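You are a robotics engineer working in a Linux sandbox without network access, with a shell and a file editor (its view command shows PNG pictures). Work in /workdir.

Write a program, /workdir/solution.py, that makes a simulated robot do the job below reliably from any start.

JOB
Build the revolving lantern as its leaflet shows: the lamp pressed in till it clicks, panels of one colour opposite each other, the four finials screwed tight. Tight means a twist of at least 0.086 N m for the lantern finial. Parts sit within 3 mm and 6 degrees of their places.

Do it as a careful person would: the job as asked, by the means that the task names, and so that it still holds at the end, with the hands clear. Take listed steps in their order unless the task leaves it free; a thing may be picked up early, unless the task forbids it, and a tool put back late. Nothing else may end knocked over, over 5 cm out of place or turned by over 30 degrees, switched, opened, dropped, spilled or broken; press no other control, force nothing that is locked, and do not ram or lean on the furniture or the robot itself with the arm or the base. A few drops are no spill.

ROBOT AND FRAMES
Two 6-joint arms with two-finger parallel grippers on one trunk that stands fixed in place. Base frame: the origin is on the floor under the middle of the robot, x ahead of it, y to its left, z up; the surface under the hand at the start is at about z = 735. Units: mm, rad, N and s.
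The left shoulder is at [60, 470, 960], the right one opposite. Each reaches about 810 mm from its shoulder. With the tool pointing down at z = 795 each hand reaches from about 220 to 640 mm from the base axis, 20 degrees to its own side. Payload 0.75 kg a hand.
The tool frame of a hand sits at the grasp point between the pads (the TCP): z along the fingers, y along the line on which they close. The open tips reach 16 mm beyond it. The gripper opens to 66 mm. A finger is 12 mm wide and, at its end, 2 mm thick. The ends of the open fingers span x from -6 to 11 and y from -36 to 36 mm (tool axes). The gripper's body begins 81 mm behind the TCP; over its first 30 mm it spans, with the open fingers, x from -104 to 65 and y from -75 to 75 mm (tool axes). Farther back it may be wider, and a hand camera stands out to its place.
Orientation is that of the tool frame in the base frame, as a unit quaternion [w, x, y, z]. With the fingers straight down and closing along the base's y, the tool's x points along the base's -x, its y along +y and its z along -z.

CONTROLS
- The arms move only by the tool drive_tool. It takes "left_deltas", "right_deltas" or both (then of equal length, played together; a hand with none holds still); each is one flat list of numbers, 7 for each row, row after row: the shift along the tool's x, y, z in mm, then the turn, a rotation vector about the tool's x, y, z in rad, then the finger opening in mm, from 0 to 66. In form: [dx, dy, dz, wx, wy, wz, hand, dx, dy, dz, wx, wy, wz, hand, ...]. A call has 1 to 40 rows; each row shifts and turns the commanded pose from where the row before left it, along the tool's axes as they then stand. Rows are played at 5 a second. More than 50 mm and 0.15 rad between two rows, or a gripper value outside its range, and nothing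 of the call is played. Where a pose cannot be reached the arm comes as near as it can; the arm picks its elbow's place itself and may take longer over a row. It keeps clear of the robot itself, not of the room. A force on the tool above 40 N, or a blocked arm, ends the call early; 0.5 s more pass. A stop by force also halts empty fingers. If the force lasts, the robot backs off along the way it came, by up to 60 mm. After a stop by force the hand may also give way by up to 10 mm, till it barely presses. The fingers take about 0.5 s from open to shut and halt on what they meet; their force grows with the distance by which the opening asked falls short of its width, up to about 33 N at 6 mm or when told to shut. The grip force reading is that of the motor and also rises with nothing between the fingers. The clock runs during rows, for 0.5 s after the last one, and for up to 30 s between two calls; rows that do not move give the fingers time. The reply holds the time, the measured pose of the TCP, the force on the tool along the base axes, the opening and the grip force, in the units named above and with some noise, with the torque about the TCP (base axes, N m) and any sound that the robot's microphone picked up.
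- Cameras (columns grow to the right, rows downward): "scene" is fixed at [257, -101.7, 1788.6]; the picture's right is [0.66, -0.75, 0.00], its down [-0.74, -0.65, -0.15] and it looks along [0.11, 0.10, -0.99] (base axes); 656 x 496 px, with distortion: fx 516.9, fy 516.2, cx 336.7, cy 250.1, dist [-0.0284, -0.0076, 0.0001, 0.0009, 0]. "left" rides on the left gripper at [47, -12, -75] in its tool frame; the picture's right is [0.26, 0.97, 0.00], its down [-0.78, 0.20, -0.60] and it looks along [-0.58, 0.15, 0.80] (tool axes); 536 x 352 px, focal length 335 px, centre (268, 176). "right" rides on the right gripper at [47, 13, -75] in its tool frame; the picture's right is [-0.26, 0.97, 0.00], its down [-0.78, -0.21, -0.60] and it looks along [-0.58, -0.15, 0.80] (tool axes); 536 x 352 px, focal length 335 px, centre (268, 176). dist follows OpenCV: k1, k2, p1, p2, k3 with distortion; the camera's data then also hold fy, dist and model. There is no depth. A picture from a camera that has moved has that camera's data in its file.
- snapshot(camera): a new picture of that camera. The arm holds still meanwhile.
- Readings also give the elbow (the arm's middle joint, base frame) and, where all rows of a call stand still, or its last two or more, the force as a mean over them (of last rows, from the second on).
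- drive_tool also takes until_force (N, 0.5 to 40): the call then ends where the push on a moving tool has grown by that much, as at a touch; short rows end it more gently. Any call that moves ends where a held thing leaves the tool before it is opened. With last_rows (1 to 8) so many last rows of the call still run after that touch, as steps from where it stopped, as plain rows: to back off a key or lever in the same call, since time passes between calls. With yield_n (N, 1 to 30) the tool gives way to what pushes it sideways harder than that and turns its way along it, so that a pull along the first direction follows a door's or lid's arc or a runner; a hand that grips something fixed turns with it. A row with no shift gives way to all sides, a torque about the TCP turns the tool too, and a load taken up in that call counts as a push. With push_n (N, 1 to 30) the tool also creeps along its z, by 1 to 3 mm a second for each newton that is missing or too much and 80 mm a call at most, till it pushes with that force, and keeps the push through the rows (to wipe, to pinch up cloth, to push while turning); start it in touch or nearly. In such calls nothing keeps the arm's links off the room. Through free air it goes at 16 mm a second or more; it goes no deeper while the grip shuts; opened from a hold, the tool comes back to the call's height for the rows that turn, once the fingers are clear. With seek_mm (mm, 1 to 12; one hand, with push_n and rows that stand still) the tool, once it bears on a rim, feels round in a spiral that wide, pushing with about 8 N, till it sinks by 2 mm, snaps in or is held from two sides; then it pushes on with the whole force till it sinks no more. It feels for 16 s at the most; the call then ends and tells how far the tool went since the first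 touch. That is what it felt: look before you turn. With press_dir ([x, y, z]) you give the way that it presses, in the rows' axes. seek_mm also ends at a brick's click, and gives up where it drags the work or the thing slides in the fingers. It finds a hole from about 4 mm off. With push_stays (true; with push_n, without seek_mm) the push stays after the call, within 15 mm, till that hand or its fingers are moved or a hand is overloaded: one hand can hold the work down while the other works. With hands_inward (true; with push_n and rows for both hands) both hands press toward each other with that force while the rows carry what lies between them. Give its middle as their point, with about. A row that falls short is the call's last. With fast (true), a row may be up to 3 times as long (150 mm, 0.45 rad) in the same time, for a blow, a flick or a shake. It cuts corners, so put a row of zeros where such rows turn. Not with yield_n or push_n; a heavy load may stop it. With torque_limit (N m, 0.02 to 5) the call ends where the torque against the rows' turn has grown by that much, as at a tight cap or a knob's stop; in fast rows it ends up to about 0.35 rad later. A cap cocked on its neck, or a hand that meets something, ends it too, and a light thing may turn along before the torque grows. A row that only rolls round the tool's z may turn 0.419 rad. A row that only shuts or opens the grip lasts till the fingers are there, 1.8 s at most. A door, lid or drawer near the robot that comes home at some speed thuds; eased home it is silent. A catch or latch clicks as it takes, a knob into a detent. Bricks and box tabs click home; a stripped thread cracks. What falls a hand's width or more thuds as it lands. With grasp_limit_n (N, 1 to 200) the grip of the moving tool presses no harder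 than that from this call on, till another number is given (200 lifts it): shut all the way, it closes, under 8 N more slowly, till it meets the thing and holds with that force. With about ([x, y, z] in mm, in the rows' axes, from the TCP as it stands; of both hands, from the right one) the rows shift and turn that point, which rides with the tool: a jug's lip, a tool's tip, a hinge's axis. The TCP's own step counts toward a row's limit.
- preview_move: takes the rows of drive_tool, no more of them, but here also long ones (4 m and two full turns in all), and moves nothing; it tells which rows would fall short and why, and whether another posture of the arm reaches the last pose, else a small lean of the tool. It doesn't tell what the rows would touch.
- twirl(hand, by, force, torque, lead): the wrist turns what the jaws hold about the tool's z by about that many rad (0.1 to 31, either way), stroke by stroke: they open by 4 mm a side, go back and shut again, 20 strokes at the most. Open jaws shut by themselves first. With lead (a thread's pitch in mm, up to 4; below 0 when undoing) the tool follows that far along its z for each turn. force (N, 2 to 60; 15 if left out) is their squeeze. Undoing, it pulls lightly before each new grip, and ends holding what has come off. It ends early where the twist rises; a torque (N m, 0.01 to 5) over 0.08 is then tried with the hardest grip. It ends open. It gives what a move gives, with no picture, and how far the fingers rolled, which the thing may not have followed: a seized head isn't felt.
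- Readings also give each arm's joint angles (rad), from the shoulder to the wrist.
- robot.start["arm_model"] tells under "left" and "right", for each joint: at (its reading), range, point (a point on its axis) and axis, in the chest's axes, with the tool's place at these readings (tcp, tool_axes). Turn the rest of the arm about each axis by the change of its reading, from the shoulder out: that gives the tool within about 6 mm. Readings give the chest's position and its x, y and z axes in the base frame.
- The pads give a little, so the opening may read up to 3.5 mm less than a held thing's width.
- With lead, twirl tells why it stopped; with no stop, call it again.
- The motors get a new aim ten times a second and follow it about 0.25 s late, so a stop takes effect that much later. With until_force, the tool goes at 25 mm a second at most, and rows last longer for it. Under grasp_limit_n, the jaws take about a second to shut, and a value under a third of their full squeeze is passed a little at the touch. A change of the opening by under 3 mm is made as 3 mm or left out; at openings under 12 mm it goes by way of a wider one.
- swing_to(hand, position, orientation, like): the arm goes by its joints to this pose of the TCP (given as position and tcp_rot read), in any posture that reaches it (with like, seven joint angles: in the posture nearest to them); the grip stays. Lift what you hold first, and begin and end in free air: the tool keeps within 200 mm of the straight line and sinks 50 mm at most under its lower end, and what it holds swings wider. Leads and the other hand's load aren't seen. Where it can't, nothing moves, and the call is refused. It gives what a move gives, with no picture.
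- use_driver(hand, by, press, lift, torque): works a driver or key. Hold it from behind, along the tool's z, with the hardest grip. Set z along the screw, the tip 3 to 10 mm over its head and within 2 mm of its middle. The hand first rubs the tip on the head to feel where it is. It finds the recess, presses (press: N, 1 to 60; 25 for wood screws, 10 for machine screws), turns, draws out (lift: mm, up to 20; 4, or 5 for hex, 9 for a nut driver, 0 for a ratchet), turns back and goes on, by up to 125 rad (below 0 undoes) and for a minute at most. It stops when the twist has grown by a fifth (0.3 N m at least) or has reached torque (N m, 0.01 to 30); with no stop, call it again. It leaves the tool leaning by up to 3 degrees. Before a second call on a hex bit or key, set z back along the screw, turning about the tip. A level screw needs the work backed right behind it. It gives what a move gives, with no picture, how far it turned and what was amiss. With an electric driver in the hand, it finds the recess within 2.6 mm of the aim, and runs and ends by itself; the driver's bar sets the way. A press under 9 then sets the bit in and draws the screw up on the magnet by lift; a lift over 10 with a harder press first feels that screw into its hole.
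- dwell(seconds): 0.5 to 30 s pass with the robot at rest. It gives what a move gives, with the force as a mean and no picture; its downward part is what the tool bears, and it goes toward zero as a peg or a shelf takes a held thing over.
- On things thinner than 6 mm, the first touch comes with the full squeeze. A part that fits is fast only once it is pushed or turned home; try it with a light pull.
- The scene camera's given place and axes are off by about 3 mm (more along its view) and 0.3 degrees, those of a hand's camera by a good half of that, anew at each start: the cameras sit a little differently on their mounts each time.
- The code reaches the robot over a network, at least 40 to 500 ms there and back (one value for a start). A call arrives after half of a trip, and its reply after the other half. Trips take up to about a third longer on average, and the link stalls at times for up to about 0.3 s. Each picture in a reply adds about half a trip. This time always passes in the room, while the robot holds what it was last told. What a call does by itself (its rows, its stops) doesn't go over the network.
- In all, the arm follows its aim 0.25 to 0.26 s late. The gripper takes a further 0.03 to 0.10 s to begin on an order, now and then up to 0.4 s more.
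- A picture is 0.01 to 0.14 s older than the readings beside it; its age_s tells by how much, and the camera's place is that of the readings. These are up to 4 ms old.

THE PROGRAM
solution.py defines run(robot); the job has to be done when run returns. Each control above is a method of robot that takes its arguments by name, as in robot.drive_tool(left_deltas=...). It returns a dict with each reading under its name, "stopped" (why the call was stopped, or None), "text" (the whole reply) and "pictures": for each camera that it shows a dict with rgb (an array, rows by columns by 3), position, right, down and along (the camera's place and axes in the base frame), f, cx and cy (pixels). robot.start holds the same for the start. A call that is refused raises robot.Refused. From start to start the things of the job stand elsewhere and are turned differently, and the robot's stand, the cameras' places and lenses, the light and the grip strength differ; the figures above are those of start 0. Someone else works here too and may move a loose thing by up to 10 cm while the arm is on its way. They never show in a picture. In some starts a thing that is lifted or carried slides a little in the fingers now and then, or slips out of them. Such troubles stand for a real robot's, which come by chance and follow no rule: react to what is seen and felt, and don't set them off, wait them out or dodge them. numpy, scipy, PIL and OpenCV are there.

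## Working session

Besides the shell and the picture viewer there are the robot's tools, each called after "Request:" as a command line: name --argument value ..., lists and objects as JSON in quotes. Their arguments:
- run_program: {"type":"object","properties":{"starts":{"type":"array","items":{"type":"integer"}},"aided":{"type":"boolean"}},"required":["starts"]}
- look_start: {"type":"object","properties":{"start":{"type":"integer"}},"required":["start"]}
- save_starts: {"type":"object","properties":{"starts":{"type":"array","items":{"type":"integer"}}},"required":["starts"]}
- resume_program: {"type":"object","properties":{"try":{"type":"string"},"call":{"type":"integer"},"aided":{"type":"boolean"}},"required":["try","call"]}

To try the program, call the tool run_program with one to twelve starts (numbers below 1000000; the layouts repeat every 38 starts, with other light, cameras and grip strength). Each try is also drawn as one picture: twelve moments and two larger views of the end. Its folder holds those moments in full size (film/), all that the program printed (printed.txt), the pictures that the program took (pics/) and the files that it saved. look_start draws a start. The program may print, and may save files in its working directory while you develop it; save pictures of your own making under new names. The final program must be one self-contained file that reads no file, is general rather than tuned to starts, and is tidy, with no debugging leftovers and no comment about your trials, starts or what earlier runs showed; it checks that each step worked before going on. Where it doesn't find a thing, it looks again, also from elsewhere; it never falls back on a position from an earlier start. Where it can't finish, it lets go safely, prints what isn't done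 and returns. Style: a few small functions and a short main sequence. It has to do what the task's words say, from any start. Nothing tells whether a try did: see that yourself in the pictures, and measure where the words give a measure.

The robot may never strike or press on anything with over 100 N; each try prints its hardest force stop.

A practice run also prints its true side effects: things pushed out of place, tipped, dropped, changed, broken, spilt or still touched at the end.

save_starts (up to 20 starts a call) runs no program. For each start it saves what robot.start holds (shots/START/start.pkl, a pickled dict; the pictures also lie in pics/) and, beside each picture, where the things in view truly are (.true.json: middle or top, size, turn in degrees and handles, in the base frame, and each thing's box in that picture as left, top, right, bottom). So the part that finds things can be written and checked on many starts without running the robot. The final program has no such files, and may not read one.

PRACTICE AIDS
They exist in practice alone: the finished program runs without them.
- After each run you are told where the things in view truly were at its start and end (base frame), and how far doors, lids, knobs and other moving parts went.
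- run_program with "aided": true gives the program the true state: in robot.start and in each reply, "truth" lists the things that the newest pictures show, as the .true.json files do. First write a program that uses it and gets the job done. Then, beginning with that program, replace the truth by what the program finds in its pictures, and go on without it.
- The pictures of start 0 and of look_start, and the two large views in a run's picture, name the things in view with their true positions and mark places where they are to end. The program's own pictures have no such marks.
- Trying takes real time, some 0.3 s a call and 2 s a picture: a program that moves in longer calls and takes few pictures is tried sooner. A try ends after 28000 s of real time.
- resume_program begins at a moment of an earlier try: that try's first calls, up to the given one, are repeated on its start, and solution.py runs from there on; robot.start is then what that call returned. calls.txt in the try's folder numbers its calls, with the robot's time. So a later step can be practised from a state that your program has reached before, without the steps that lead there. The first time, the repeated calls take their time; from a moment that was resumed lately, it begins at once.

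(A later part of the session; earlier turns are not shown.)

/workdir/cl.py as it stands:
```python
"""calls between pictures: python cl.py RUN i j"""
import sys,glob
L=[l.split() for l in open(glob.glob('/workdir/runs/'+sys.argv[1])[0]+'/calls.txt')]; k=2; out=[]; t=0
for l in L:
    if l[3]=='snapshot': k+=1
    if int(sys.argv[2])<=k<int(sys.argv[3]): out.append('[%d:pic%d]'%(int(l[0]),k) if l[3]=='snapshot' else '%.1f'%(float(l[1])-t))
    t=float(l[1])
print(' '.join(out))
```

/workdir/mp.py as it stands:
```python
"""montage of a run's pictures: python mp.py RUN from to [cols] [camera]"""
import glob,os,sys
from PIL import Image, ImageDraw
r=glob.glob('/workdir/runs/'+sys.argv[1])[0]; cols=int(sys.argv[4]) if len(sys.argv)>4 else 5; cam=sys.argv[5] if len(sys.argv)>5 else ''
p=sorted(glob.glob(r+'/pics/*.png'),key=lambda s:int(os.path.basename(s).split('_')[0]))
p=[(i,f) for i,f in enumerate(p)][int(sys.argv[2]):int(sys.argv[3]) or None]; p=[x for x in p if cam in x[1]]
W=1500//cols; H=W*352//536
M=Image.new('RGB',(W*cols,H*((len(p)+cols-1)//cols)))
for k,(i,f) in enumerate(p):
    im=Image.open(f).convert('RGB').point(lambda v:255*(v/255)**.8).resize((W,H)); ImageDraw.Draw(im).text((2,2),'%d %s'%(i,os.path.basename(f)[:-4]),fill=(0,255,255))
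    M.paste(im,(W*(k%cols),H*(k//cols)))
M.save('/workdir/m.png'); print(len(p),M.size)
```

View /workdir/m.png

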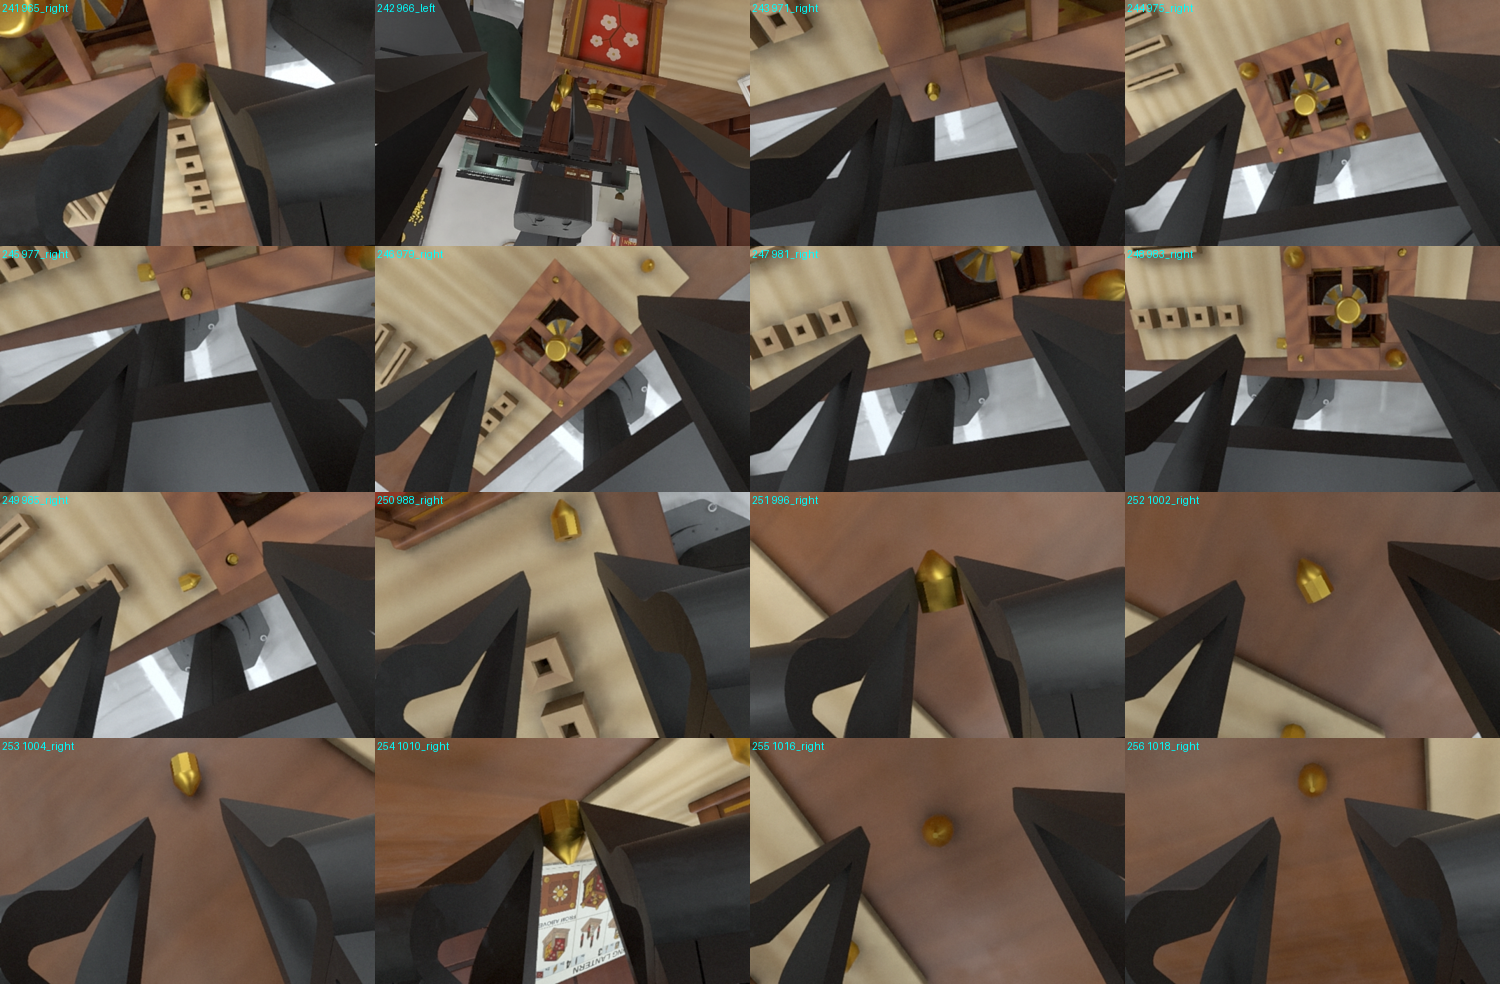

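```bash
cd /workdir && cat src/l_screw.py src/m_main.py; sed -n 1,40p src/g_world.py
```

```text
# ---------------------------------------------------------------- screwing a finial down

ROOF_TOP, THREAD, PITCH = 144.0, 4.2, 0.8
STROKE, MOST_TURN = 1.5 * np.pi, 75
TWIST, TIGHT_READING = 0.1, 0.25
WIDE, FIRM = 44.0, 15.3


def over_stud(shop, finial, wrist):
    """The tool's pose on the finial's axis with the tips just clear of the roof and the last joint at an angle."""
    arm = shop.right
    q = joints_for(arm.side, shop.base.pose @ pointing((*finial.seat[:2, 3], ROOF_TOP + 20), 0))
    return tool_at(arm.side, np.r_[q[:5], wrist + arm.offsets[5]])


def sight_finial(shop, finial):
    """Whether the finial shows on its stud; if so, the lantern is taken to stand where that puts it."""
    view = shop.right.view()
    _, T = best_fit(view, finial, pose(finial.heart), (3, 3, 0.3, 0.5, 0.5, 0.1))
    pixels = view.covered(moved(T, FINIAL.shape.solids), 0) & ~view.blind
    NOTE("sight", gap(finial.pose, T)[:3].round(1), pixels.sum(), view.colours["gold"][pixels].mean())
    if view.colours["gold"][pixels].sum() < 0.6 * max(pixels.sum(), 300):
        return False
    shop.move_lantern(shift(*gap(finial.pose, T)[:2]) @ shop.base.pose)
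    return True


def open_round(shop, finial):
    shop.right.opening = WIDE
    shop.right.line(over_stud(shop, finial, shop.right.read[5]), rest=1)


def grip_anew(shop, finial):
    """Swing back by three quarters of a turn: the fingers then shut across their last grip and centre the finial."""
    arm = shop.right
    open_round(shop, finial)
    arm.roll(-STROKE / 2 - arm.read[5])
    if not sight_finial(shop, finial):
        raise Trouble("the finial doesn't show between the fingers")
    arm.settle(over_stud(shop, finial, arm.read[5]), 1, 3)
    arm.set_opening(0, grasp_limit_n=FULL_SQUEEZE)
    if arm.width < FIRM:
        raise Trouble("the fingers missed the finial on its stud")
    arm.press(over_stud(shop, finial, arm.read[5]), 2.5)


def come_back_to(shop, finial):
    """Bring the fingers round a finial that is on its stud already."""
    shop.travel(shop.right, over_stud(shop, finial, -STROKE / 2) @ shift(z=-45), WIDE, rest=1)
    if not sight_finial(shop, finial):
        finial.seat = None
        raise Trouble("the finial didn't stay on its stud")
    shop.right.line(over_stud(shop, finial, -STROKE / 2), step=10)
    grip_anew(shop, finial)


def pull_tight(arm):
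    """Turn on in small steps. Gives whether the wrist came to bear, beyond its friction, a tight finial's twist."""
    readings = []
    for _ in range(8):
        arm.roll(0.06)
        readings.append(arm.reply["right_moment"][2])
        NOTE("pull", readings[-1], round(arm.read[5], 3), arm.width)
        if len(readings) > 1 and min(readings[-2:]) > TIGHT_READING:
            return True
    return False


def screw_tight(shop, finial):
    """Turn stroke by stroke, slowly near the roof, till the twist stops the wrist; then pull the finial tight.

    If the pads slip before that, the twist has to stop three new grips at one place.
    """
    arm, total, stops = shop.right, 0, 0
    while stops < 3:
        if total > MOST_TURN:
            raise Trouble("the finial doesn't get tight")
        if total or arm.read[5] > STROKE / 2 - 0.2 or arm.width < FIRM:
            grip_anew(shop, finial)
        before, rise = arm.read[5], finial.seat[2, 3] - ROOF_TOP
        through = arm.roll(STROKE / 2 - before, 0.125 if rise < 1 else 0.4, torque_limit=TWIST)
        turned = arm.read[5] - before
        total += max(turned, 0.2)
        shop.mount(finial, shift(z=-min(rise, PITCH * turned / 2 / np.pi)) @ finial.seat)
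        stops = 0 if through or arm.width < FIRM else stops + 1 if turned < 1 else 1
        NOTE("roll", round(total, 2), stops, round(turned, 2), arm.width, apply(inv(finial.pose), arm.pose[:3, 3]))
        if stops and pull_tight(arm):
            return


# ---------------------------------------------------------------- the steps of the job

def survey(shop):
    find_racks_and_base(shop)
    calibrate(shop)
    find_loose_parts(shop)


def set_base(shop):
    base = shop.base
    if shop.right.held is base:
        put_down(shop, shop.right, min((site(shop) @ turn("z", a) for a in range(0, 360, 90)),
                                       key=lambda T: angle(T[:3, 0], base.pose[:3, 0])), 27)
    for thing in shop.loose(ROOF, DRUM, LAMP, FINIAL):
        if in_the_way(shop, thing):
            make_handy(shop, thing)
    shop.locate(base, [shop.right])
    if np.linalg.norm(gap(base.pose, site(shop))[:2]) > 15 or abs(wrap(heading(base.pose[:3, 0]), 90)) > 8:
        carry(shop, base, *plan_base_move(shop, base))
        shop.locate(base, [shop.right])
    base.pose = base.pose @ turn("z", -90 * round(heading(base.pose[:3, 0]) / 90))
    base.seat = np.eye(4)


def lay_out(shop):
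    """Stand the loose parts within reach; one that is hemmed in by the racks waits till they are empty."""
    for thing in shop.loose(ROOF, DRUM, LAMP, FINIAL):
        attempt(shop, functools.partial(make_handy, thing=thing))


def take_from_above(shop, kind):
    """Have a part of the kind upright in the right hand; one that sits badly or keeps failing is taken anew."""
    thing, arm = shop.loose(kind)[0], shop.right
    if arm.held is not thing or angle(arm.grip[:3, 2], -UP) > 30 or shop.setbacks >= 3:
        make_handy(shop, thing)
        pick(shop, thing, plumb_grasp(shop, thing))
        arm.line(shift(z=50) @ arm.pose, step=12)
    return thing


def fit_lamp(shop):
    take_from_above(shop, LAMP)
    seat = easiest(shop, shift(z=12.5), 15)
    set_in(shop, seat, 7.7, press_home)
    release(shop, seat, 90)


def fit_drum(shop):
    take_from_above(shop, DRUM)
    seat = easiest(shop, shift(z=39), 15)
    set_in(shop, seat, 13, above=72)
    release(shop, seat)


def free_seat(shop, kind, seats):
    taken = [t.seat[:2, 3] for t in shop.mounted() if t.kind is kind]
    return next(s for s in seats if all(np.linalg.norm(s[:2, 3] - place) > 9 for place in taken))


def fit_post(shop):
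    post = shop.loose(POST)[0]
    seat = free_seat(shop, POST, [turn("z", a) @ shift(50, 50, 31) @ turn("z", 180) for a in (0, 90, 180, 270)])
    if shop.right.held is not post:
        pass_over(shop, post, [seat])
    set_in(shop, seat, 18)
    release(shop, seat)


def fit_panel(shop):
    panel = shop.loose(PANEL)[0]
    seat = free_seat(shop, PANEL, [turn("z", a) @ shift(0, 50, 31) for a in ((180, 0) if panel.red else (90, 270))])
    if shop.right.held is not panel:
        pass_over(shop, panel, [seat, seat @ turn("z", 180)])
    seat = easiest(shop, seat, 180)
    set_in(shop, seat, 105, bearing=-80 if panel.red else -35, dodge=7)
    release(shop, seat)


def fit_roof(shop):
    take_from_above(shop, ROOF)
    seat = easiest(shop, shift(z=136), 90)
    set_in(shop, seat, 16)
    release(shop, seat)


def start_finial(shop):
    """Put a finial on a free stud, with the fingers so turned that the side camera sees between them."""
    finial = take_from_above(shop, FINIAL)
    seat = free_seat(shop, FINIAL, [turn("z", a) @ shift(50, 50, ROOF_TOP + THREAD) for a in (0, 180, 90, 270)])
    seat = seat @ turn("z", -85 - heading(tool_over(shop, seat, 0)[:3, 0]))
    set_in(shop, seat, 3.8, bearing=-85)
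    shop.mount(finial, seat)


def tighten_finial(shop):
    arm = shop.right
    if shop.newest.seat is None:
        start_finial(shop)
    finial = shop.newest
    if arm.held is finial:
        arm.held = None
    else:
        come_back_to(shop, finial)
    screw_tight(shop, finial)
    open_round(shop, finial)
    arm.line(arm.pose @ shift(z=-45))
    if not sight_finial(shop, finial):
        raise Trouble("the tightened finial doesn't show")


STEPS = [("find the parts", survey), ("set the base ready", set_base), ("lay out the parts", lay_out),
         ("tell the panels apart", sight_racks), ("press in the lamp", fit_lamp), ("hang the drum", fit_drum),
         *[("set in a post", fit_post)] * 4, *[("slide in a panel", fit_panel)] * 4, ("lay on the roof", fit_roof),
         *[("put a finial on", start_finial), ("screw a finial tight", tighten_finial),
           ("see where the lantern stands", find_lantern)] * 4]


def draw_back(shop, arm):
    """If the hand is close to something: open and draw it back, or lift the part that it holds."""
    if shop.room(arm, arm.joints, shop.obstacles() + shop.other(arm).bodies()) < 12:
        if not arm.held:
            arm.set_opening(min(66, max(arm.width + 14, 32)))
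        arm.line(shift(z=40) @ arm.pose if arm.held else arm.pose @ shift(z=-50), step=12)


def recover(shop):
    """After trouble, get the hands free and see where the lantern stands."""
    for arm in shop.arms[::-1] if shop.bench else ():
        with contextlib.suppress(Trouble):
            draw_back(shop, arm)
    if shop.mounted():
        with contextlib.suppress(Trouble):
            if shop.right.held:
                shop.park(shop.right)
            find_lantern(shop)


def attempt(shop, step):
    """Try a step till it works or the setbacks grow too many. Gives whether it worked."""
    shop.setbacks = 0
    for _ in range(12):
        try:
            step(shop)
            return True
        except Trouble as trouble:
            print("trouble:", trouble)
            NOTE("TROUBLE", trouble)
            recover(shop)
            shop.setbacks += 3 if isinstance(trouble, NoWay) else 1
            if shop.setbacks > 5:
                break
    return False


def leave(shop):
    """Set down what the hands still hold and take them out of the way."""
    for arm in shop.arms if shop.bench else ():
        with contextlib.suppress(Trouble):
            if arm.held:
                unload(shop, arm)
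            shop.park(arm)


def run(robot):
    shop, steps = Workshop(robot), list(STEPS)
    while steps and attempt(shop, steps[0][1]):
        steps.pop(0)
    leave(shop)
    print("not done: " + ", ".join(name for name, _ in steps) if steps else "the lantern is built")


# ---------------------------------------------------------------- the work place: what is where, and ways through it

PARKED = {"left": pointing((270, 560, 1010), 25), "right": pointing((270, -560, 1010), -25)}
TUCKED = {"left": pointing((270, 170, 1070), -50), "right": pointing((270, -170, 1070), 50)}
WORK_PLACE = np.array([(x, y, BOARD_Z) for x in range(260, 700, 40) for y in range(-400, 340, 40)])
SIGHT = unit([0, -0.14, 1])
SWEEP = [(350, -300), (350, -80), (550, -80), (550, -300), (380, 120), (400, 320), (560, 100), (420, -520)]


class Workshop:
    def __init__(self, robot):
        self.robot = robot
        self.arms = self.left, self.right = Arm(robot, "left"), Arm(robot, "right")
        self.things, self.bench, self.newest = [], None, None
        self.scene_shift, self.side_fix = np.zeros(3), np.eye(4)
        self.setbacks, self.random = 0, np.random.default_rng(0)

    def whim(self):
        """Noise for the cost of a choice. It grows with the setbacks in a row, so that a new try goes another way."""
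        return self.random.uniform(0, 0.8) * self.setbacks

    def other(self, arm):
        return self.right if arm is self.left else self.left

    def resting(self, *but):
        return [t for t in self.things if t not in (*but, self.left.held, self.right.held)]

    @property
    def base(self):
        return next(t for t in self.things if t.kind is BASE)

    def loose(self, *kinds):
        """The things of these kinds that are not yet part of the lantern; one that is in a hand comes first."""
        things = [t for t in self.things if t.kind in kinds and t.seat is None]
        return sorted(things, key=lambda t: t not in (self.left.held, self.right.held))

    def mounted(self):
        return [t for t in self.things if t.seat is not None]
```

```bash
cd /workdir && python mp.py 042_start62 231 243 4; python cl.py 042_start62 945 975 | cut -c1-260; cat src/k_fit.py
```

```text
12 (1500, 738)



# ---------------------------------------------------------------- fitting parts to the lantern

ON_BOARD = (2, 2, 1.2, 0.4, 0.4, 0.7)
PECKS = [(0, 0)] * 4 + [tuple(circle(1.3, 0, 8)[k, :2]) for k in (0, 4, 2, 6, 1, 5, 3, 7)]


def frame_of(shop):
    """The base and the parts that sit firmly on it, as one thing, and the bodies of the other things."""
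    parts = [t for t in shop.mounted() if t.kind in (BASE, POST, ROOF)]
    shape = Shape([s for t in parts for s in moved(t.seat, t.kind.shape.solids)],
                  [line for t in parts for line in moved(t.seat, t.kind.shape.lines)])
    top = next((t for t in parts if t.kind is ROOF), shop.base)
    marks = {colour: apply(top.seat, points) for colour, points in top.kind.marks.items()}
    lantern = Thing(Kind("lantern", shape, marks, BASE.rests, heart=BASE.heart), shop.base.pose)
    return lantern, [t.body for t in shop.resting(*parts)]


def find_lantern(shop):
    """Measure where the lantern stands, with a free hand; if it has been moved, hunt for it."""
    lantern, before = frame_of(shop)[0], shop.base.pose
    arms = [arm for arm in shop.arms[::-1] if not arm.held][:1]
    for distance, span in ((330, 40), (480, 140)):
        view = shop.look_at(apply(before, (0, 0, 80)), distance, arms or None, shop.mounted(), slant=45)
        hits = [T @ turn("z", 90 * round(heading((inv(T) @ before)[:3, 0]) / 90))
                for _, T in search(view, lantern.kind, lantern.kind.rests, before[:3, 3], span)[:3]]
        found, T = best_fit(view, lantern, pose(lantern.heart), (5, 5, 1, 0.5, 0.5, 4),
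                            shop.obstacles(*shop.mounted()), hits + [before])
        if found > 0.55:
            return shop.move_lantern(T)
    raise Trouble("the lantern wasn't found")


def tool_over(shop, seat, up, aside=(0, 0)):
    return shop.base.pose @ seat @ shift(*aside, up) @ inv(shop.right.grip)


def watch(shop, seat, entry, bearing):
    """Bring the left hand's camera to look across the lantern at the seat's mouth, about along the bearing."""
    way = [joints_for("right", tool_over(shop, seat, up)) for up in (0, entry + 30)]
    shop.aim_across(shop.left, apply(shop.base.pose @ seat, (0, 0, entry + 15)), [bearing],
                    [body for q in way for body in shop.right.bodies(q)])


def fit_pair(arm, views, part, lantern, around):
    """Fit the held part and the lantern to both views. Gives the part's share, both poses and the side camera's."""
    part, lantern, side = Thing(part.kind, part.pose), Thing(lantern.kind, lantern.pose), copy.copy(views[1])
    size = part.kind.shape.radius
    found, _ = refine([views[0], side], [(part, arm.pose, (1.5, 0.5, 2, size / 90, size / 25, size / 70)),
                                         (lantern, pose(lantern.heart), ON_BOARD)], around, (3, 2, 2, 1.5, 1.5))
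    return found[0], part.pose, lantern.pose, side.camera


def measure(shop):
    """Measure the part in the right hand, which may have slid, and the lantern, in new pictures by both hands."""
    arm, part, (lantern, around) = shop.right, shop.right.held, frame_of(shop)
    own, side = arm.view(), shop.left.view()
    side.hand += arm.bodies()[:1]
    side.camera = shop.side_fix @ side.camera
    found, seen = best_fit(side, lantern, pose(lantern.heart), (4, 4, 2, 0.7, 0.7, 2), around + [part.body])
    if found < 0.55:
        raise Trouble("the lantern isn't where it was")
    lantern.pose = shift(*seen[:2, 3], BOARD_Z) @ turn("z", heading(seen[:3, 0]))
    side.camera = lantern.pose @ inv(seen) @ side.camera
    slid = Thing(part.kind, arm.fit_held(side, around=around + [lantern.body])[1])
    guesses = [part, slid] if distance_apart(part.kind, slid.pose, part.pose) > 4 else [part]
    fitted = [fit_pair(arm, (own, side), guess, lantern, around) for guess in guesses]
    found, part_pose, lantern_pose, camera = max(fitted, key=lambda fit: fit[0])
    if found < part.kind.sure:
        raise Trouble(f"the {part.kind.name} sits askew in the hand")
    shop.side_fix, part.pose = camera @ inv(shop.left.pose @ shop.left.mount), part_pose
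    arm.hold(part)
    shop.move_lantern(lantern_pose)


def height_over(shop, seat):
    """How far the highest corner of the held part's foot is above its place."""
    corners = shop.right.held.kind.shape.corners
    foot = corners[corners[:, 2] < corners[:, 2].min() + 0.1]
    height = (apply(inv(shop.base.pose @ seat) @ shop.right.held.pose, foot) - foot)[:, 2].max()
    NOTE("height", round(height, 1), gap(tool_over(shop, seat, 0), shop.right.pose))
    return height


def easiest(shop, seat, step):
    """The seat, turned by so many steps that it suits the right arm best."""
    def effort(seat):
        q = shop.right.solve(tool_over(shop, seat, 0))
        return 99 if q is None else strain(q)

    return min((seat @ turn("z", a) for a in range(0, 360, step)), key=effort)


def lower_home(shop, seat):
    """Lower the part till it bears on its seat; if it sticks, press a little harder. Gives whether it got there."""
    for depth in (2, 5):
        shop.right.press(tool_over(shop, seat, 0), depth)
        if height_over(shop, seat) > 2:
            measure(shop)
        if height_over(shop, seat) < 2.5:
            return True
    return False


def press_home(shop, seat):
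    """Press harder and harder till a click is heard. Gives whether it was."""
    arm = shop.right
    for depth in range(2, 19, 2):
        if any("snap" in sound or "click" in sound for sound in arm.sounds):
            return True
        arm.press(tool_over(shop, seat, 0), depth, step=4)
        NOTE("press", depth, gap(tool_over(shop, seat, 0), arm.pose))
    return False


def peck(shop, seat, entry, aside):
    """Line the part up just over the seat's mouth and lower it. Gives whether both cameras show that it entered."""
    arm, probe = shop.right, min(5, entry + 1)
    arm.line(tool_over(shop, seat, entry + 5, aside), step=6)
    measure(shop)
    arm.settle(tool_over(shop, seat, entry + 4, aside), 1.3, 2, arm.grip[:3, 3])
    arm.line(tool_over(shop, seat, entry - probe, aside), step=3, trust=0)
    NOTE("peck", np.round(aside, 1), gap(tool_over(shop, seat, entry - probe), arm.pose))
    measure(shop)
    return height_over(shop, seat) < entry - min(probe, entry) / 2


def set_in(shop, seat, entry, finish=lower_home, bearing=-60, above=30, dodge=0):
    """Feel the part in the right hand into its seat, which it begins to enter `entry` mm above it.

    On its way down to there it keeps `dodge` mm beside its line.
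    """
    arm, clear = shop.right, tool_over(shop, seat, entry + above, (0, dodge))
    shop.travel(arm, clear)
    watch(shop, seat, entry, bearing)
    measure(shop)
    arm.sounds.clear()
    try:
        if dodge:
            arm.line(tool_over(shop, seat, entry + 5, (0, dodge)), step=10)
            measure(shop)
            arm.settle(tool_over(shop, seat, entry + 5, (0, dodge)), 1, 2, arm.grip[:3, 3])
        if not any(peck(shop, seat, entry, aside) and finish(shop, seat) for aside in PECKS):
            raise Trouble(f"the {arm.held.kind.name} didn't go in")
    except Trouble:
        if arm.held:
            arm.line(shift(z=gap(arm.pose, clear)[2]) @ arm.pose, step=10)
        raise


def check_seated(shop, part):
    found, T = best_fit(shop.right.view(), part, pose(part.heart), (2, 2, 1, 2, 2, 2), shop.obstacles(part)[1:])
    NOTE("left", part.kind.name, round(found, 2), gap(part.pose, T))
    if found < 0.3:
        part.seat, part.astray = None, True
        raise Trouble(f"the {part.kind.name} didn't stay in its place")


def release(shop, seat, back=60):
    """Take the push off the part, leave it in its seat and see that it stays there."""
    arm, part = shop.right, shop.right.held
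    arm.line(arm.pose, trust=0)
    shop.mount(part, seat)
    let_go(arm, min(66, part.kind.width + 13), back)
    part.pose = shop.base.pose @ seat
    check_seated(shop, part)
```

View /workdir/m.png

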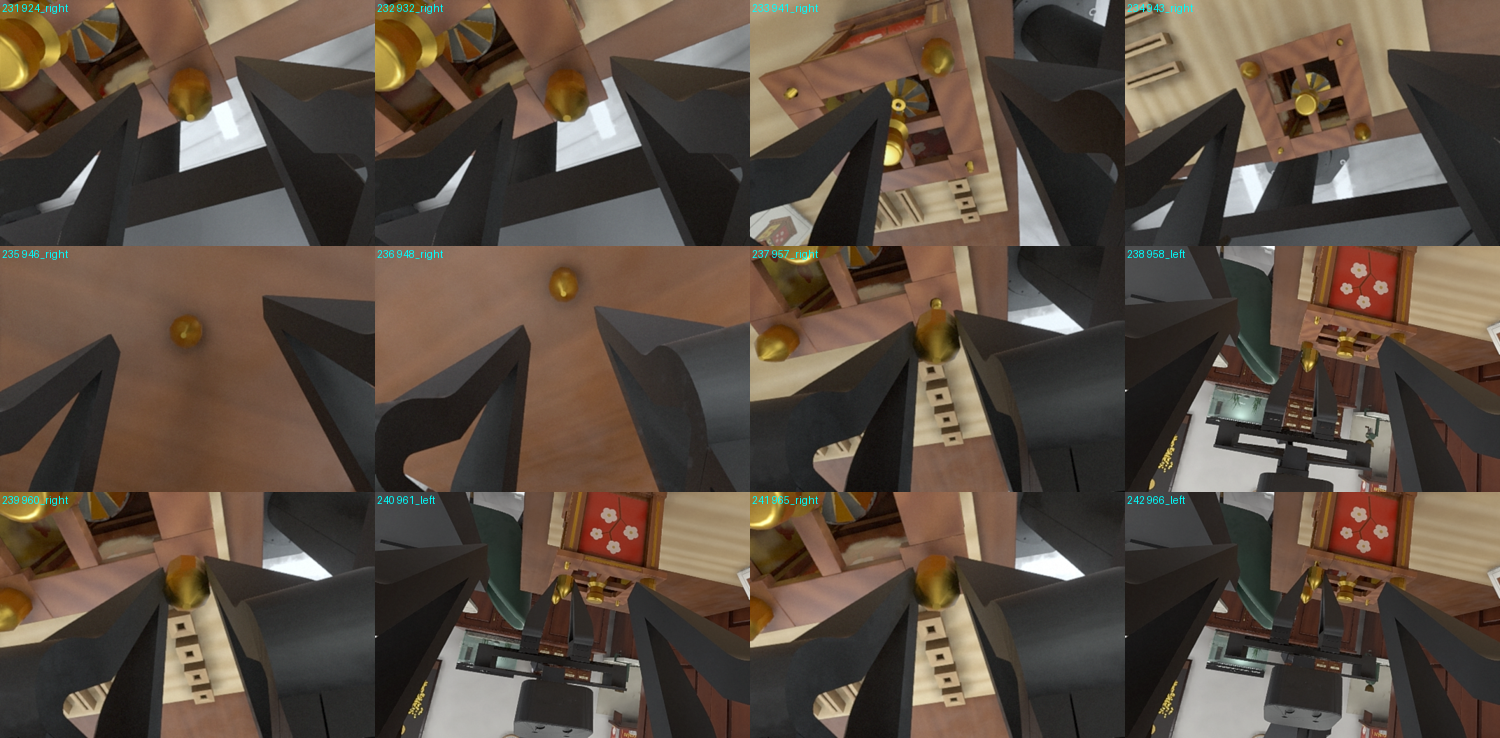

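```bash
cd /workdir && cat mc.py; cat cl.py; python mc.py 042_start62 238,240,242 200 60 140 140 3; grep -n "^9[5-7][0-9]" runs/042_start62/calls.txt | cut -c1-220
```

```text
"""crops: python mc.py RUN i,j,k x y w h [scale]"""
import glob,os,sys
from PIL import Image, ImageDraw
r=glob.glob('/workdir/runs/'+sys.argv[1])[0]; x,y,w,h=map(int,sys.argv[3:7]); s=float(sys.argv[7]) if len(sys.argv)>7 else 2
p=sorted(glob.glob(r+'/pics/*.png'),key=lambda s:int(os.path.basename(s).split('_')[0])); idx=list(eval(sys.argv[2]))
W,H=int(w*s),int(h*s); cols=min(len(idx),1500//W)
M=Image.new('RGB',(W*cols,H*((len(idx)+cols-1)//cols)))
for k,i in enumerate(idx):
    im=Image.open(p[i]).convert('RGB').crop((x,y,x+w,y+h)).point(lambda v:255*(v/255)**.65).resize((W,H),Image.BICUBIC); ImageDraw.Draw(im).text((2,2),'%d %s'%(i,os.path.basename(p[i])[:-4]),fill=(0,255,255))
    M.paste(im,(W*(k%cols),H*(k//cols)))
M.save('/workdir/m.png')
"""calls between pictures: python cl.py RUN i j"""
import sys,glob
L=[l.split() for l in open(glob.glob('/workdir/runs/'+sys.argv[1])[0]+'/calls.txt')]; k=2; out=[]; t=0
for l in L:
    if l[3]=='snapshot': k+=1
    if int(sys.argv[2])<=k<int(sys.argv[3]): out.append('[%d:pic%d]'%(int(l[0]),k) if l[3]=='snapshot' else '%.1f'%(float(l[1])-t))
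    t=float(l[1])
print(' '.join(out))
950:950 1798.3 s drive_tool
951:951 1803.8 s drive_tool
952:952 1804.0 s snapshot
953:953 1810.7 s drive_tool
954:954 1811.0 s snapshot
955:955 1812.3 s drive_tool
956:956 1813.8 s drive_tool
957:957 1814.7 s drive_tool
958:958 1816.0 s drive_tool
959:959 1817.8 s drive_tool
960:960 1822.8 s drive_tool
961:961 1827.2 s drive_tool
962:962 1827.6 s snapshot
963:963 1828.0 s snapshot
964:964 1830.5 s drive_tool
965:965 1830.9 s snapshot
966:966 1831.3 s snapshot
967:967 1833.0 s drive_tool
968:968 1833.9 s drive_tool
969:969 1835.3 s drive_tool
970:970 1835.7 s snapshot
971:971 1836.1 s snapshot
972:972 1837.8 s drive_tool
973:973 1841.3 s drive_tool
974:974 1842.5 s drive_tool
975:975 1845.7 s drive_tool
976:976 1846.0 s snapshot
977:977 1847.1 s drive_tool
978:978 1848.0 s drive_tool
979:979 1849.0 s drive_tool
```

View /workdir/m.png

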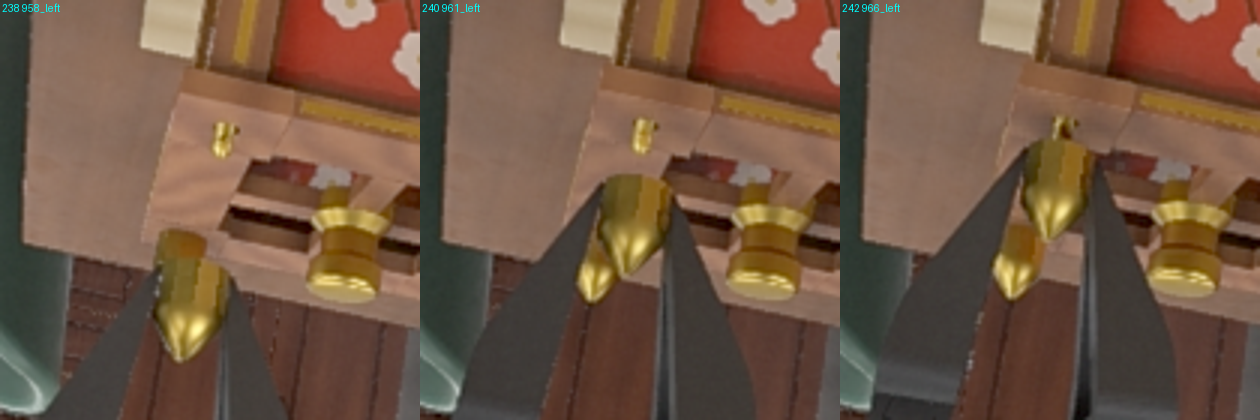

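```bash
cd /workdir && cat src/e_view.py src/f_arm.py; cat h.py; cat runs/042_start62/pics/958_left.json; ls runs/042_start62
```

```text
# ---------------------------------------------------------------- pictures

def ramp(x, low, high):
    return np.clip((x - low) / (high - low), 0, 1)


def camera_of(picture):
    axes = np.c_[picture["right"], picture["down"], picture["along"]]
    return pose(picture["position"], Rotation.from_matrix(axes).as_matrix())


class View:
    """A picture, prepared for finding edges and colours, with the place of its camera."""

    def __init__(self, picture, camera, hand=()):
        self.camera, self.hand = camera, list(hand)
        self.lens = np.array([[picture["f"], 0, picture["cx"] - 0.5],
                              [0, picture.get("fy", picture["f"]), picture["cy"] - 0.5], [0, 0, 1]])
        rgb = cv2.undistort(picture["rgb"], self.lens, np.array(picture.get("dist", [0.0] * 5))).astype(np.float32)
        red, green, blue = np.log(cv2.GaussianBlur(rgb, (0, 0), 0.8) + 6).transpose(2, 0, 1)
        gold = ramp(green - blue, 0.5, 0.9)
        self.colours = {"gold": gold, "gilt": cv2.dilate(ramp(green - blue, 0.48, 0.68), np.ones((5, 5))),
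                        "white": ramp(red - blue, 0.45, 0.3) * ramp(green, 4.2, 4.5),
                        "brown": ramp(red - green, 0.28, 0.4) * (1 - gold),
                        "vivid": np.maximum(gold, ramp(red - green, 0.7, 0.9)),
                        "wood": ramp(red - green, 0.4, 0.3) * ramp(green - blue, 0.15, 0.25) * (1 - gold)}
        self.layers = {"light": cv2.GaussianBlur(np.sqrt(rgb * 255), (0, 0), 0.6),
                       "gold": np.dstack([60 * ramp(green - blue, 0.35, 0.95)] * 3)}
        grey = (red < 4.45) & (np.abs(red - blue) < 0.36) & (red - green < 0.22)
        grey = cv2.morphologyEx(grey.astype(np.uint8), cv2.MORPH_OPEN, np.ones((7, 7)))
        self.blind = cv2.dilate(grey, np.ones((7, 7))) > 0
        self.size = self.blind.shape[::-1]
        self.edge_maps = {}

    def project(self, points):
        p = apply(inv(self.camera), points) @ self.lens.T
        return p[:, :2] / np.maximum(p[:, 2:], 1)

    def covered(self, solids, border=3):
        """The pixels that convex solids take up."""
        mask = np.zeros(self.blind.shape, np.uint8)
        for solid in solids:
            if apply(inv(self.camera), solid)[:, 2].min() > 1:
                hull = cv2.convexHull(self.project(solid).round().clip(-30000, 30000).astype(np.int32))
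                cv2.fillConvexPoly(mask, hull, 1)
        return cv2.dilate(mask, np.ones((2 * border + 1,) * 2)) > 0

    def sees(self, points):
        uv = self.project(points).round().astype(int)
        inside = (uv > 2).all(1) & (uv < np.array(self.size) - 3).all(1)
        in_hand = np.linalg.norm(points - self.camera[:3, 3], axis=1) < 112
        inside[inside] = in_hand[inside] | ~self.blind[uv[inside, 1], uv[inside, 0]]
        return inside

    def normals(self, points, along):
        t = unit(self.project(points + 0.1 * along) - self.project(points))
        return np.c_[-t[:, 1], t[:, 0]]

    def edges(self, layer):
        """For each of twelve directions, a map of where the picture changes along it."""
        if layer not in self.edge_maps:
            gx, gy = (cv2.Sobel(self.layers[layer], -1, *d) / 8 for d in ((1, 0), (0, 1)))
            slopes = [np.linalg.norm(gx * math.cos(a) + gy * math.sin(a), axis=2)
                      for a in np.arange(12) * np.pi / 12]
            self.edge_maps[layer] = [cv2.GaussianBlur(ramp(slopes[k] - slopes[k - 6], 1, 9), (0, 0), 1.2)
                                     for k in range(12)]
        return self.edge_maps[layer]

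    def slopes(self, layer, uv, normals, steps):
        """How fast the picture changes across each edge, at half-pixel steps along its normal."""
        profile, steps = 0, np.r_[steps[0] - 0.5, steps, steps[-1] + 0.5]
        for aside in (-1, 0, 1):
            at = uv[:, None] + aside * normals[:, None, ::-1] * (1, -1) + steps[:, None] * normals[:, None]
            profile += cv2.remap(self.layers[layer], at.astype(np.float32), None, cv2.INTER_LINEAR,
                                 borderMode=cv2.BORDER_REPLICATE) / 3
        return np.linalg.norm(profile[:, 2:] - profile[:, :-2], axis=2)

    def match(self, layer, uv, normals, reach):
        """How far along its normal each pixel lies from a clear edge, and how clear that is."""
        steps = np.arange(-reach - 0.5, reach + 0.51, 0.5)
        slope = self.slopes(layer, uv, normals, steps)
        before, here, after = slope[:, :-2], slope[:, 1:-1], slope[:, 2:]
        nearness = np.exp(-0.5 * (steps[1:-1] / (0.6 * reach)) ** 2)
        merit = ((here >= after) & (here > before)) * np.minimum(here, 25) * nearness
        best = np.arange(len(uv)), merit.argmax(1)
        vertex = 0.25 * (before - after)[best] / np.minimum((before - 2 * here + after)[best], -1e-6)
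        weight = ramp(here[best], 3, 13) * (merit[best] > 0)
        return np.where(weight > 0, steps[1:-1][best[1]] + vertex, 0), weight

    def trace(self, thing, index):
        """Pixels and normals of a thing's edge samples, the samples, and how their pixels move with them."""
        shape = thing.kind.shape
        points = apply(thing.pose, shape.points[index])
        normals = self.normals(points, shape.along[index] @ thing.pose[:3, :3].T)
        p = apply(inv(self.camera), points)
        gradients = np.c_[normals, -(normals * p[:, :2]).sum(1) / p[:, 2]] * self.lens[0, 0] / p[:, 2:]
        return self.project(points), normals, points, gradients @ self.camera[:3, :3].T


def search(view, kind, rests, centre, span, known=()):
    """Slide the kind in each of its rests over a level area, leaving out what the known solids cover.

    Gives (score, pose) pairs, best first.
    """
    pitch = np.linalg.norm(centre - view.camera[:3, 3]) / view.lens[0, 0]
    half = (np.ones(2) * span / pitch).astype(int)
    size = tuple(2 * half + 1)
    hidden = view.blind | view.covered(known)
    maps = {name: np.where(hidden, 0.25, m).astype(np.float32)
            for name, m in [*enumerate(view.edges(kind.layer)), *view.colours.items()]}
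    to_pixels = view.lens @ inv(view.camera)[:3]

    def mean(names, points):
        total = np.zeros(size[::-1], np.float32)
        for name, point in zip(names, points):
            H = to_pixels @ np.array([[pitch, 0, 0, 0], [0, pitch, 0, 0], [*point - pitch * np.r_[half, 0], 1]]).T
            total += cv2.warpPerspective(maps[name], H, size, flags=cv2.WARP_INVERSE_MAP, borderValue=0.25)
        return total / len(points)

    scores, rests = [], [shift(*-apply(rest, kind.heart)[:2]) @ rest for rest in rests]
    for rest in rests:
        T = pose(centre) @ rest
        index = kind.shape.outline(apply(inv(T), view.camera[:3, 3]))
        index = index[np.linspace(0, len(index) - 1, 60 + int(kind.shape.radius)).astype(int)]
        points = apply(T, kind.shape.points[index])
        normals = view.normals(points, kind.shape.along[index] @ T[:3, :3].T)
        score = mean(np.round(heading(normals.T) / 15).astype(int) % 12, points)
        for colour, marks in kind.marks.items():
            score *= mean([colour] * len(marks), apply(T, marks)) ** (1 / len(kind.marks))
        scores.append(np.sqrt(score))
    best, which = np.max(scores, 0), np.argmax(scores, 0)
    peaks = np.argwhere(best == cv2.dilate(best, np.ones((5, 5))))
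    peaks = sorted(map(tuple, peaks), key=lambda p: -best[p])[:40]
    return [(best[p], pose(centre + pitch * np.r_[p[::-1] - half, 0]) @ rests[which[p]]) for p in peaks]


def search_plane(view, panel):
    """Poses in the panel's own plane at which the view shows it, best first."""
    plane, flat = panel.pose @ pose(PANEL.heart) @ turn("x", 90), copy.copy(view)
    flat.camera = inv(plane) @ view.camera
    rests = [turn("z", a) @ inv(plane) @ panel.pose for a in range(-90, 90, 4)]
    return [plane @ T for _, T in search(flat, PANEL, rests, np.zeros(3), 90)]


def leverage(frame, points, gradients):
    """How much the pixels move as the points shift along, and turn about, the frame's axes."""
    gradients = gradients @ frame[:3, :3]
    return np.c_[gradients, np.cross(apply(inv(frame), points), gradients)]


def stepped(T, frame, step):
    return frame @ nudged(np.eye(4), step) @ inv(frame) @ T


def traces(views, free, shown):
    """For each thing in each view: its edge samples' pixels and normals, and how they move with all poses."""
    for (v, t), index in shown.items():
        uv, normals, points, gradients = views[v].trace(free[t][0], index)
        moves = np.zeros((len(uv), len(free), 6))
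        moves[:, t] = leverage(free[t][1], points, gradients)
        if v:
            moves[:, -1] -= leverage(free[-1][1], points, gradients)
        yield v, t, uv, normals, moves.reshape(len(uv), -1)


def rough_fit(views, free, shown, slack):
    """The steps, within the slack, after which most edge samples meet edges of the views."""
    few = {key: index[np.linspace(0, len(index) - 1, min(len(index), 130)).astype(int)] for key, index in shown.items()}
    edges, moves = zip(*[(views[v].slopes(free[t][0].kind.layer, uv, normals, np.arange(-60, 60.1, 0.5)), moves)
                         for v, t, uv, normals, moves in traces(views, free, few)])
    edges, moves = ramp(np.vstack(edges), 2, 11), (2 * np.vstack(moves) * slack).astype(np.float32)
    random, best = np.random.default_rng(0), np.zeros((1, len(slack)))
    for spread, blur in ((1, 5), (0.5, 4), (0.3, 3), (0.2, 2), (0.12, 1.5), (0.06, 1)):
        for _ in free:
            x = best[random.integers(len(best), size=3000)] + spread * random.normal(size=(3000, len(slack)))
            x = np.vstack([best, x]).astype(np.float32)
            near = cv2.GaussianBlur(edges, (0, 0), blur, sigmaY=0.01) - cv2.blur(edges, (31, 1)) / 2
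            score = near[np.arange(len(edges)), (x @ moves.T + 120.5).astype(int).clip(0, 240)].mean(1)
            best = x[np.argsort(0.006 / len(few) * (x ** 2).sum(1) - score)[:60]]
    return best[0] * slack


def refine(views, free, around=(), reaches=(4, 3, 3, 2, 2, 1.5, 1.5)):
    """Fit poses to the edges in the views. The cameras of all views but the first ride on the last thing.

    `free` lists (thing, frame, slack): how far (mm, degrees) the thing may be off along the frame's axes.
    Gives for each thing the share of its edges that were found, and the weight matrix of the fit.
    """
    things = [thing for thing, _, _ in free]
    starts, riders = [thing.pose for thing in things], [inv(things[-1].pose) @ view.camera for view in views[1:]]
    slack = np.concatenate([np.r_[s[:3], np.radians(s[3:])] for _, _, s in free])

    def place(x):
        for (thing, frame, _), start, step in zip(free, starts, x.reshape(-1, 6)):
            thing.pose = stepped(start, frame, step)
        for view, rider in zip(views[1:], riders):
            view.camera = things[-1].pose @ rider

    def visible():
        shown = {(v, t): showing(view, thing, [other.body for other in things if other is not thing] + [*around])
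                 for v, view in enumerate(views) for t, thing in enumerate(things[:-1] if v else things)}
        return {key: index for key, index in shown.items() if len(index) > 5}

    shown = visible()
    x = rough_fit(views, free, shown, slack) if shown else 0 * slack
    place(x)
    for round_, reach in enumerate(reaches):
        normal, pull, found = np.diag(slack ** -2), -x / slack ** 2, np.zeros((len(things), 2))
        shown = shown if round_ % 4 else visible()
        for v, t, uv, normals, moves in traces(views, free, shown):
            miss, weight = views[v].match(things[t].kind.layer, uv, normals, reach)
            found[t] += (weight * (np.abs(miss) < 1)).sum(), len(uv)
            weight = weight / (1 + (miss / (0.4 * reach)) ** 2) / (1 + len(uv) / 150)
            normal += moves.T @ (moves * weight[:, None])
            pull += moves.T @ (weight * miss)
        x = x + np.linalg.solve(normal, pull)
        place(x)
    return found[:, 0] / (found[:, 1] + 5), normal


def best_fit(view, thing, frame, slack, around=(), starts=None):
    """Fit the thing from its pose, or from one start after another till it fits well. Gives the share and the pose."""
    results = []
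    for start in starts or thing.likenesses:
        trial = Thing(thing.kind, start)
        found, _ = refine([view], [(trial, frame, slack)], around)
        results.append((found[0], trial.pose))
        if found[0] > thing.kind.good:
            break
    return max(results, key=lambda r: r[0] - 0.003 * min(20, distance_apart(thing.kind, r[1], thing.pose)))


def showing(view, thing, others):
    """Indices of the thing's edge samples that the view shows."""
    eye, shape = view.camera[:3, 3], thing.kind.shape
    index = shape.outline(apply(inv(thing.pose), eye))
    index = index[view.sees(apply(thing.pose, shape.points[index]))]
    for other, at in view.hand + others:
        if len(index):
            index = index[~other.hides(apply(inv(at) @ thing.pose, shape.points[index]), apply(inv(at), eye))]
    return index


# ---------------------------------------------------------------- one arm

IN_HAND = (2, 1, 2, 1, 3, 1)


class Trouble(Exception):
    """A step went wrong and may be tried again."""


class NoWay(Trouble):
    """No way was found to do a step as things stand."""


class Arm:
    """Drives one arm in true coordinates, making up for its joints' offsets, sag and friction."""

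    def __init__(self, robot, side):
        self.robot, self.side = robot, side
        self.offsets, self.mount = np.zeros(6), MOUNT[side]
        self.opening, self.held, self.grip, self.sounds = 66.0, None, None, []
        self.take_in(robot.start)
        self.anchor()

    @property
    def joints(self):
        return self.read + self.offsets

    @property
    def pose(self):
        return tool_at(self.side, self.joints)

    def solve(self, T, spare=0.0):
        """The true joint angles for a tool pose, or None if the arm can't take it."""
        q = joints_for(self.side, T)
        return q if np.all((q - self.offsets > LOWEST + spare) & (q - self.offsets < HIGHEST - spare)) else None

    def bodies(self, q=None, opening=None):
        frames = links(self.side, self.joints if q is None else q)
        bodies = [(gripper_shape(self.side, round(opening or self.opening)), frames[6]), (FOREARM_SHAPE, frames[2])]
        return bodies + ([(self.held.kind.shape, frames[6] @ self.grip)] if self.held else [])

    def take_in(self, reply):
        w, x, y, z = reply[self.side + "_tcp_rot"]
        self.set_reading(pose(reply[self.side + "_position"], Rotation.from_quat([x, y, z, w]).as_matrix()))
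        self.reply, self.width = reply, reply[self.side + "_grip_width"]
        self.sounds.append(reply.get("heard") or "")

    def set_reading(self, T):
        self.read = joints_for(self.side, T)
        if self.held:
            self.held.pose = self.pose @ self.grip

    def anchor(self):
        """Take the command to lie where it would hold the arm at its reading."""
        self.aim = self.read + lag(self.side, self.read, 0)

    def hold(self, thing):
        self.held, self.grip = thing, inv(self.pose) @ thing.pose

    def view(self):
        picture = self.robot.snapshot(camera=self.side)["pictures"][self.side]
        self.set_reading(camera_of(picture) @ inv(MOUNT[self.side]))
        view = View(picture, self.pose @ self.mount, [(finger_shape(round(self.width)), self.pose)])
        view.blind |= view.covered(moved(self.pose, fingers(self.width, root=box(27, (4, 32), (-46, -50)))), 2)
        return view

    def fit_held(self, view, slack=IN_HAND, around=(), first=None):
        """Fit the held thing, which may have slid or swung between the pads. Gives the share and the pose."""
        def starts():
            yield from first or [self.held.pose]
            if self.held.kind is PANEL:
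                yield from search_plane(view, self.held)[:5]
            yield from (shift(z=-drop) @ self.held.pose for drop in (5, -5, 10, 15))

        found, T = best_fit(view, self.held, self.pose, slack, around, starts())
        NOTE("grip", self.held.kind.name, round(found, 2), gap(np.eye(4), inv(self.pose) @ T @ inv(self.grip)), (apply(T, self.held.kind.heart) - self.held.heart).round(1))
        return found, T

    def check_grip(self, view, slack=IN_HAND, around=()):
        """Measure how the held thing sits. Gives whether the view showed it."""
        found, T = self.fit_held(view, slack, around, self.held.likenesses)
        if found > self.held.kind.sure:
            self.held.pose = T
            self.hold(self.held)
        return found > self.held.kind.sure

    def play(self, rows, **options):
        for first in range(0, len(rows), 40):
            deltas = [float(v) for row in rows[first:first + 40] for v in (*row, self.opening)]
            try:
                self.take_in(self.robot.drive_tool(**{self.side + "_deltas": deltas}, **options))
            except self.robot.Refused as refusal:
                self.anchor()
                raise Trouble(f"a move of the {self.side} arm was refused: {refusal}") from refusal
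            if self.held and self.width < 0.3:
                thing, self.held = self.held, None
                thing.pose, thing.astray = pose(UP * (BOARD_Z - thing.heart[2])) @ thing.pose, True
                self.anchor()
                raise Trouble(f"the {thing.kind.name} slipped from the {self.side} hand")
            if self.reply["stopped"] or "out of reach" in self.reply["text"]:
                self.anchor()
                return False
        return True

    def follow(self, path, trust=0.4, rest=0):
        """Go through the joint angles, one to a row. `trust` is how much of the miss is taken as lasting."""
        trail, rows, before = [self.joints] * 3 + list(path), [], tool_at(self.side, self.aim)
        for earlier, q in zip(trail, trail[3:]):
            direction = np.clip((q - earlier) / 0.003, -1, 1)
            self.aim = q - self.offsets + lag(self.side, q, direction)
            after = tool_at(self.side, self.aim)
            rows += rows_between(before, after)
            before = after
        if not self.play(rows + [np.zeros(6)] * rest):
            raise Trouble(f"the {self.side} arm was stopped: {self.reply['stopped'] or 'out of reach'}")
        self.aim += trust * (self.joints - path[-1])

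    def line(self, T, step=25.0, **options):
        """Straight to a pose, `step` mm to a row."""
        start = self.pose
        move = gap(start, T)
        n = math.ceil(max(np.linalg.norm(move[:3]) / step, np.linalg.norm(move[3:]) / 0.1, 1))
        self.follow([joints_for(self.side, nudged(start, move * (i + 1) / n)) for i in range(n)], **options)

    def settle(self, T, within=0.8, tries=4, point=(0, 0, 0)):
        """Correct the pose till a point of the tool is near where T has it, or the tool bears on something."""
        for _ in range(tries):
            if np.linalg.norm(apply(self.pose, point) - apply(T, point)) < within \
                    or np.linalg.norm(self.reply[self.side + "_contact_force"]) > 18:
                return
            self.line(T)

    def press(self, T, depth, step=8.0):
        """Aim `depth` mm below a pose, and a little inward, since a soft arm that presses down slides outward."""
        inward = unit((SHOULDER[self.side] - T[:3, 3]) * (1, 1, 0))
        self.line(pose(depth * (0.25 * inward - UP)) @ T, step, trust=0)

    def roll(self, by, pace=0.4, **options):
        """Turn the last joint, `pace` rad to a row. Gives whether it went all the way."""
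        n = math.ceil(abs(by) / pace)
        self.aim[5] += by
        return self.play([(0, 0, 0, 0, 0, by / n)] * n, **options)

    def set_opening(self, opening, **options):
        self.opening = float(opening)
        self.play([np.zeros(6)] * 2, **options)


def rows_between(before, after):
    """Rows that take the commanded pose from one pose to another."""
    move = gap(before, after)
    n = math.ceil(max(np.linalg.norm(move[:3]) / 49, np.linalg.norm(move[3:]) / 0.148, 1))
    poses = [nudged(before, move * i / n) for i in range(n + 1)]
    return [gap(np.eye(4), inv(a) @ b) for a, b in zip(poses, poses[1:])]


def joint_path(side, stations):
    """Joint angles through the stations, about a row apart."""
    path = []
    for a, b in zip(stations, stations[1:]):
        move = gap(tool_at(side, a), tool_at(side, b))
        n = math.ceil(max(np.linalg.norm(move[:3]) / 36, np.linalg.norm(move[3:]) / 0.125, *np.abs(b - a) / 0.135))
        path += [a + (b - a) * (i + 1) / n for i in range(n)]
    return path or stations[-1:]
import sys,pickle,glob,json,time,os
sys.path.insert(0,'/workdir')
for _f in sorted(glob.glob('/workdir/src/*.py')): exec(compile(open(_f).read(),_f,'exec'))
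def NOTE(*a): pass
np.set_printoptions(precision=2,suppress=True,linewidth=170)
from mont import mont
def draw(view,things,s=2,gamma=.8,roi=None,around=(),col=(0,255,0),blind=False):
    im=(view.layers['light'][...,::-1]/255.)**(2*gamma)*255
    if blind: im[view.blind]*=[1.8,1,1]
    im=cv2.resize(im.clip(0,255).astype(np.uint8),None,fx=s,fy=s,interpolation=cv2.INTER_CUBIC)
    for t in things:
        i=showing(view,t,[o.body for o in things if o is not t]+list(around))
        if len(i):
          for u in view.project(apply(t.pose,t.kind.shape.points[i])):
            x,y=np.round((u+.5)*s-.5).astype(int); im[max(y,0):y+2,max(x,0):x+2]=col
    if roi: x,y,w,h=[int(a*s) for a in roi]; im=im[max(y,0):y+h,max(x,0):x+w]
    return im
def desc(T): return '(%.1f %.1f %.1f | yaw %.1f lean %.1f>%.0f)'%(*T[:3,3],heading(T[:3,0]),angle(T[:3,2],UP),heading(T[:3,2]))
{"position": [306.5, 83.8, 1001.7], "right": [0.9879, 0.1152, -0.1043], "down": [0.1286, -0.229, 0.9648], "along": [0.0874, -0.9666, -0.2411], "f": 334.9, "cx": 268.0, "cy": 176.0, "age_s": 0.029}calls.txt
film
film.png
pics
printed.txt
solution.py
```

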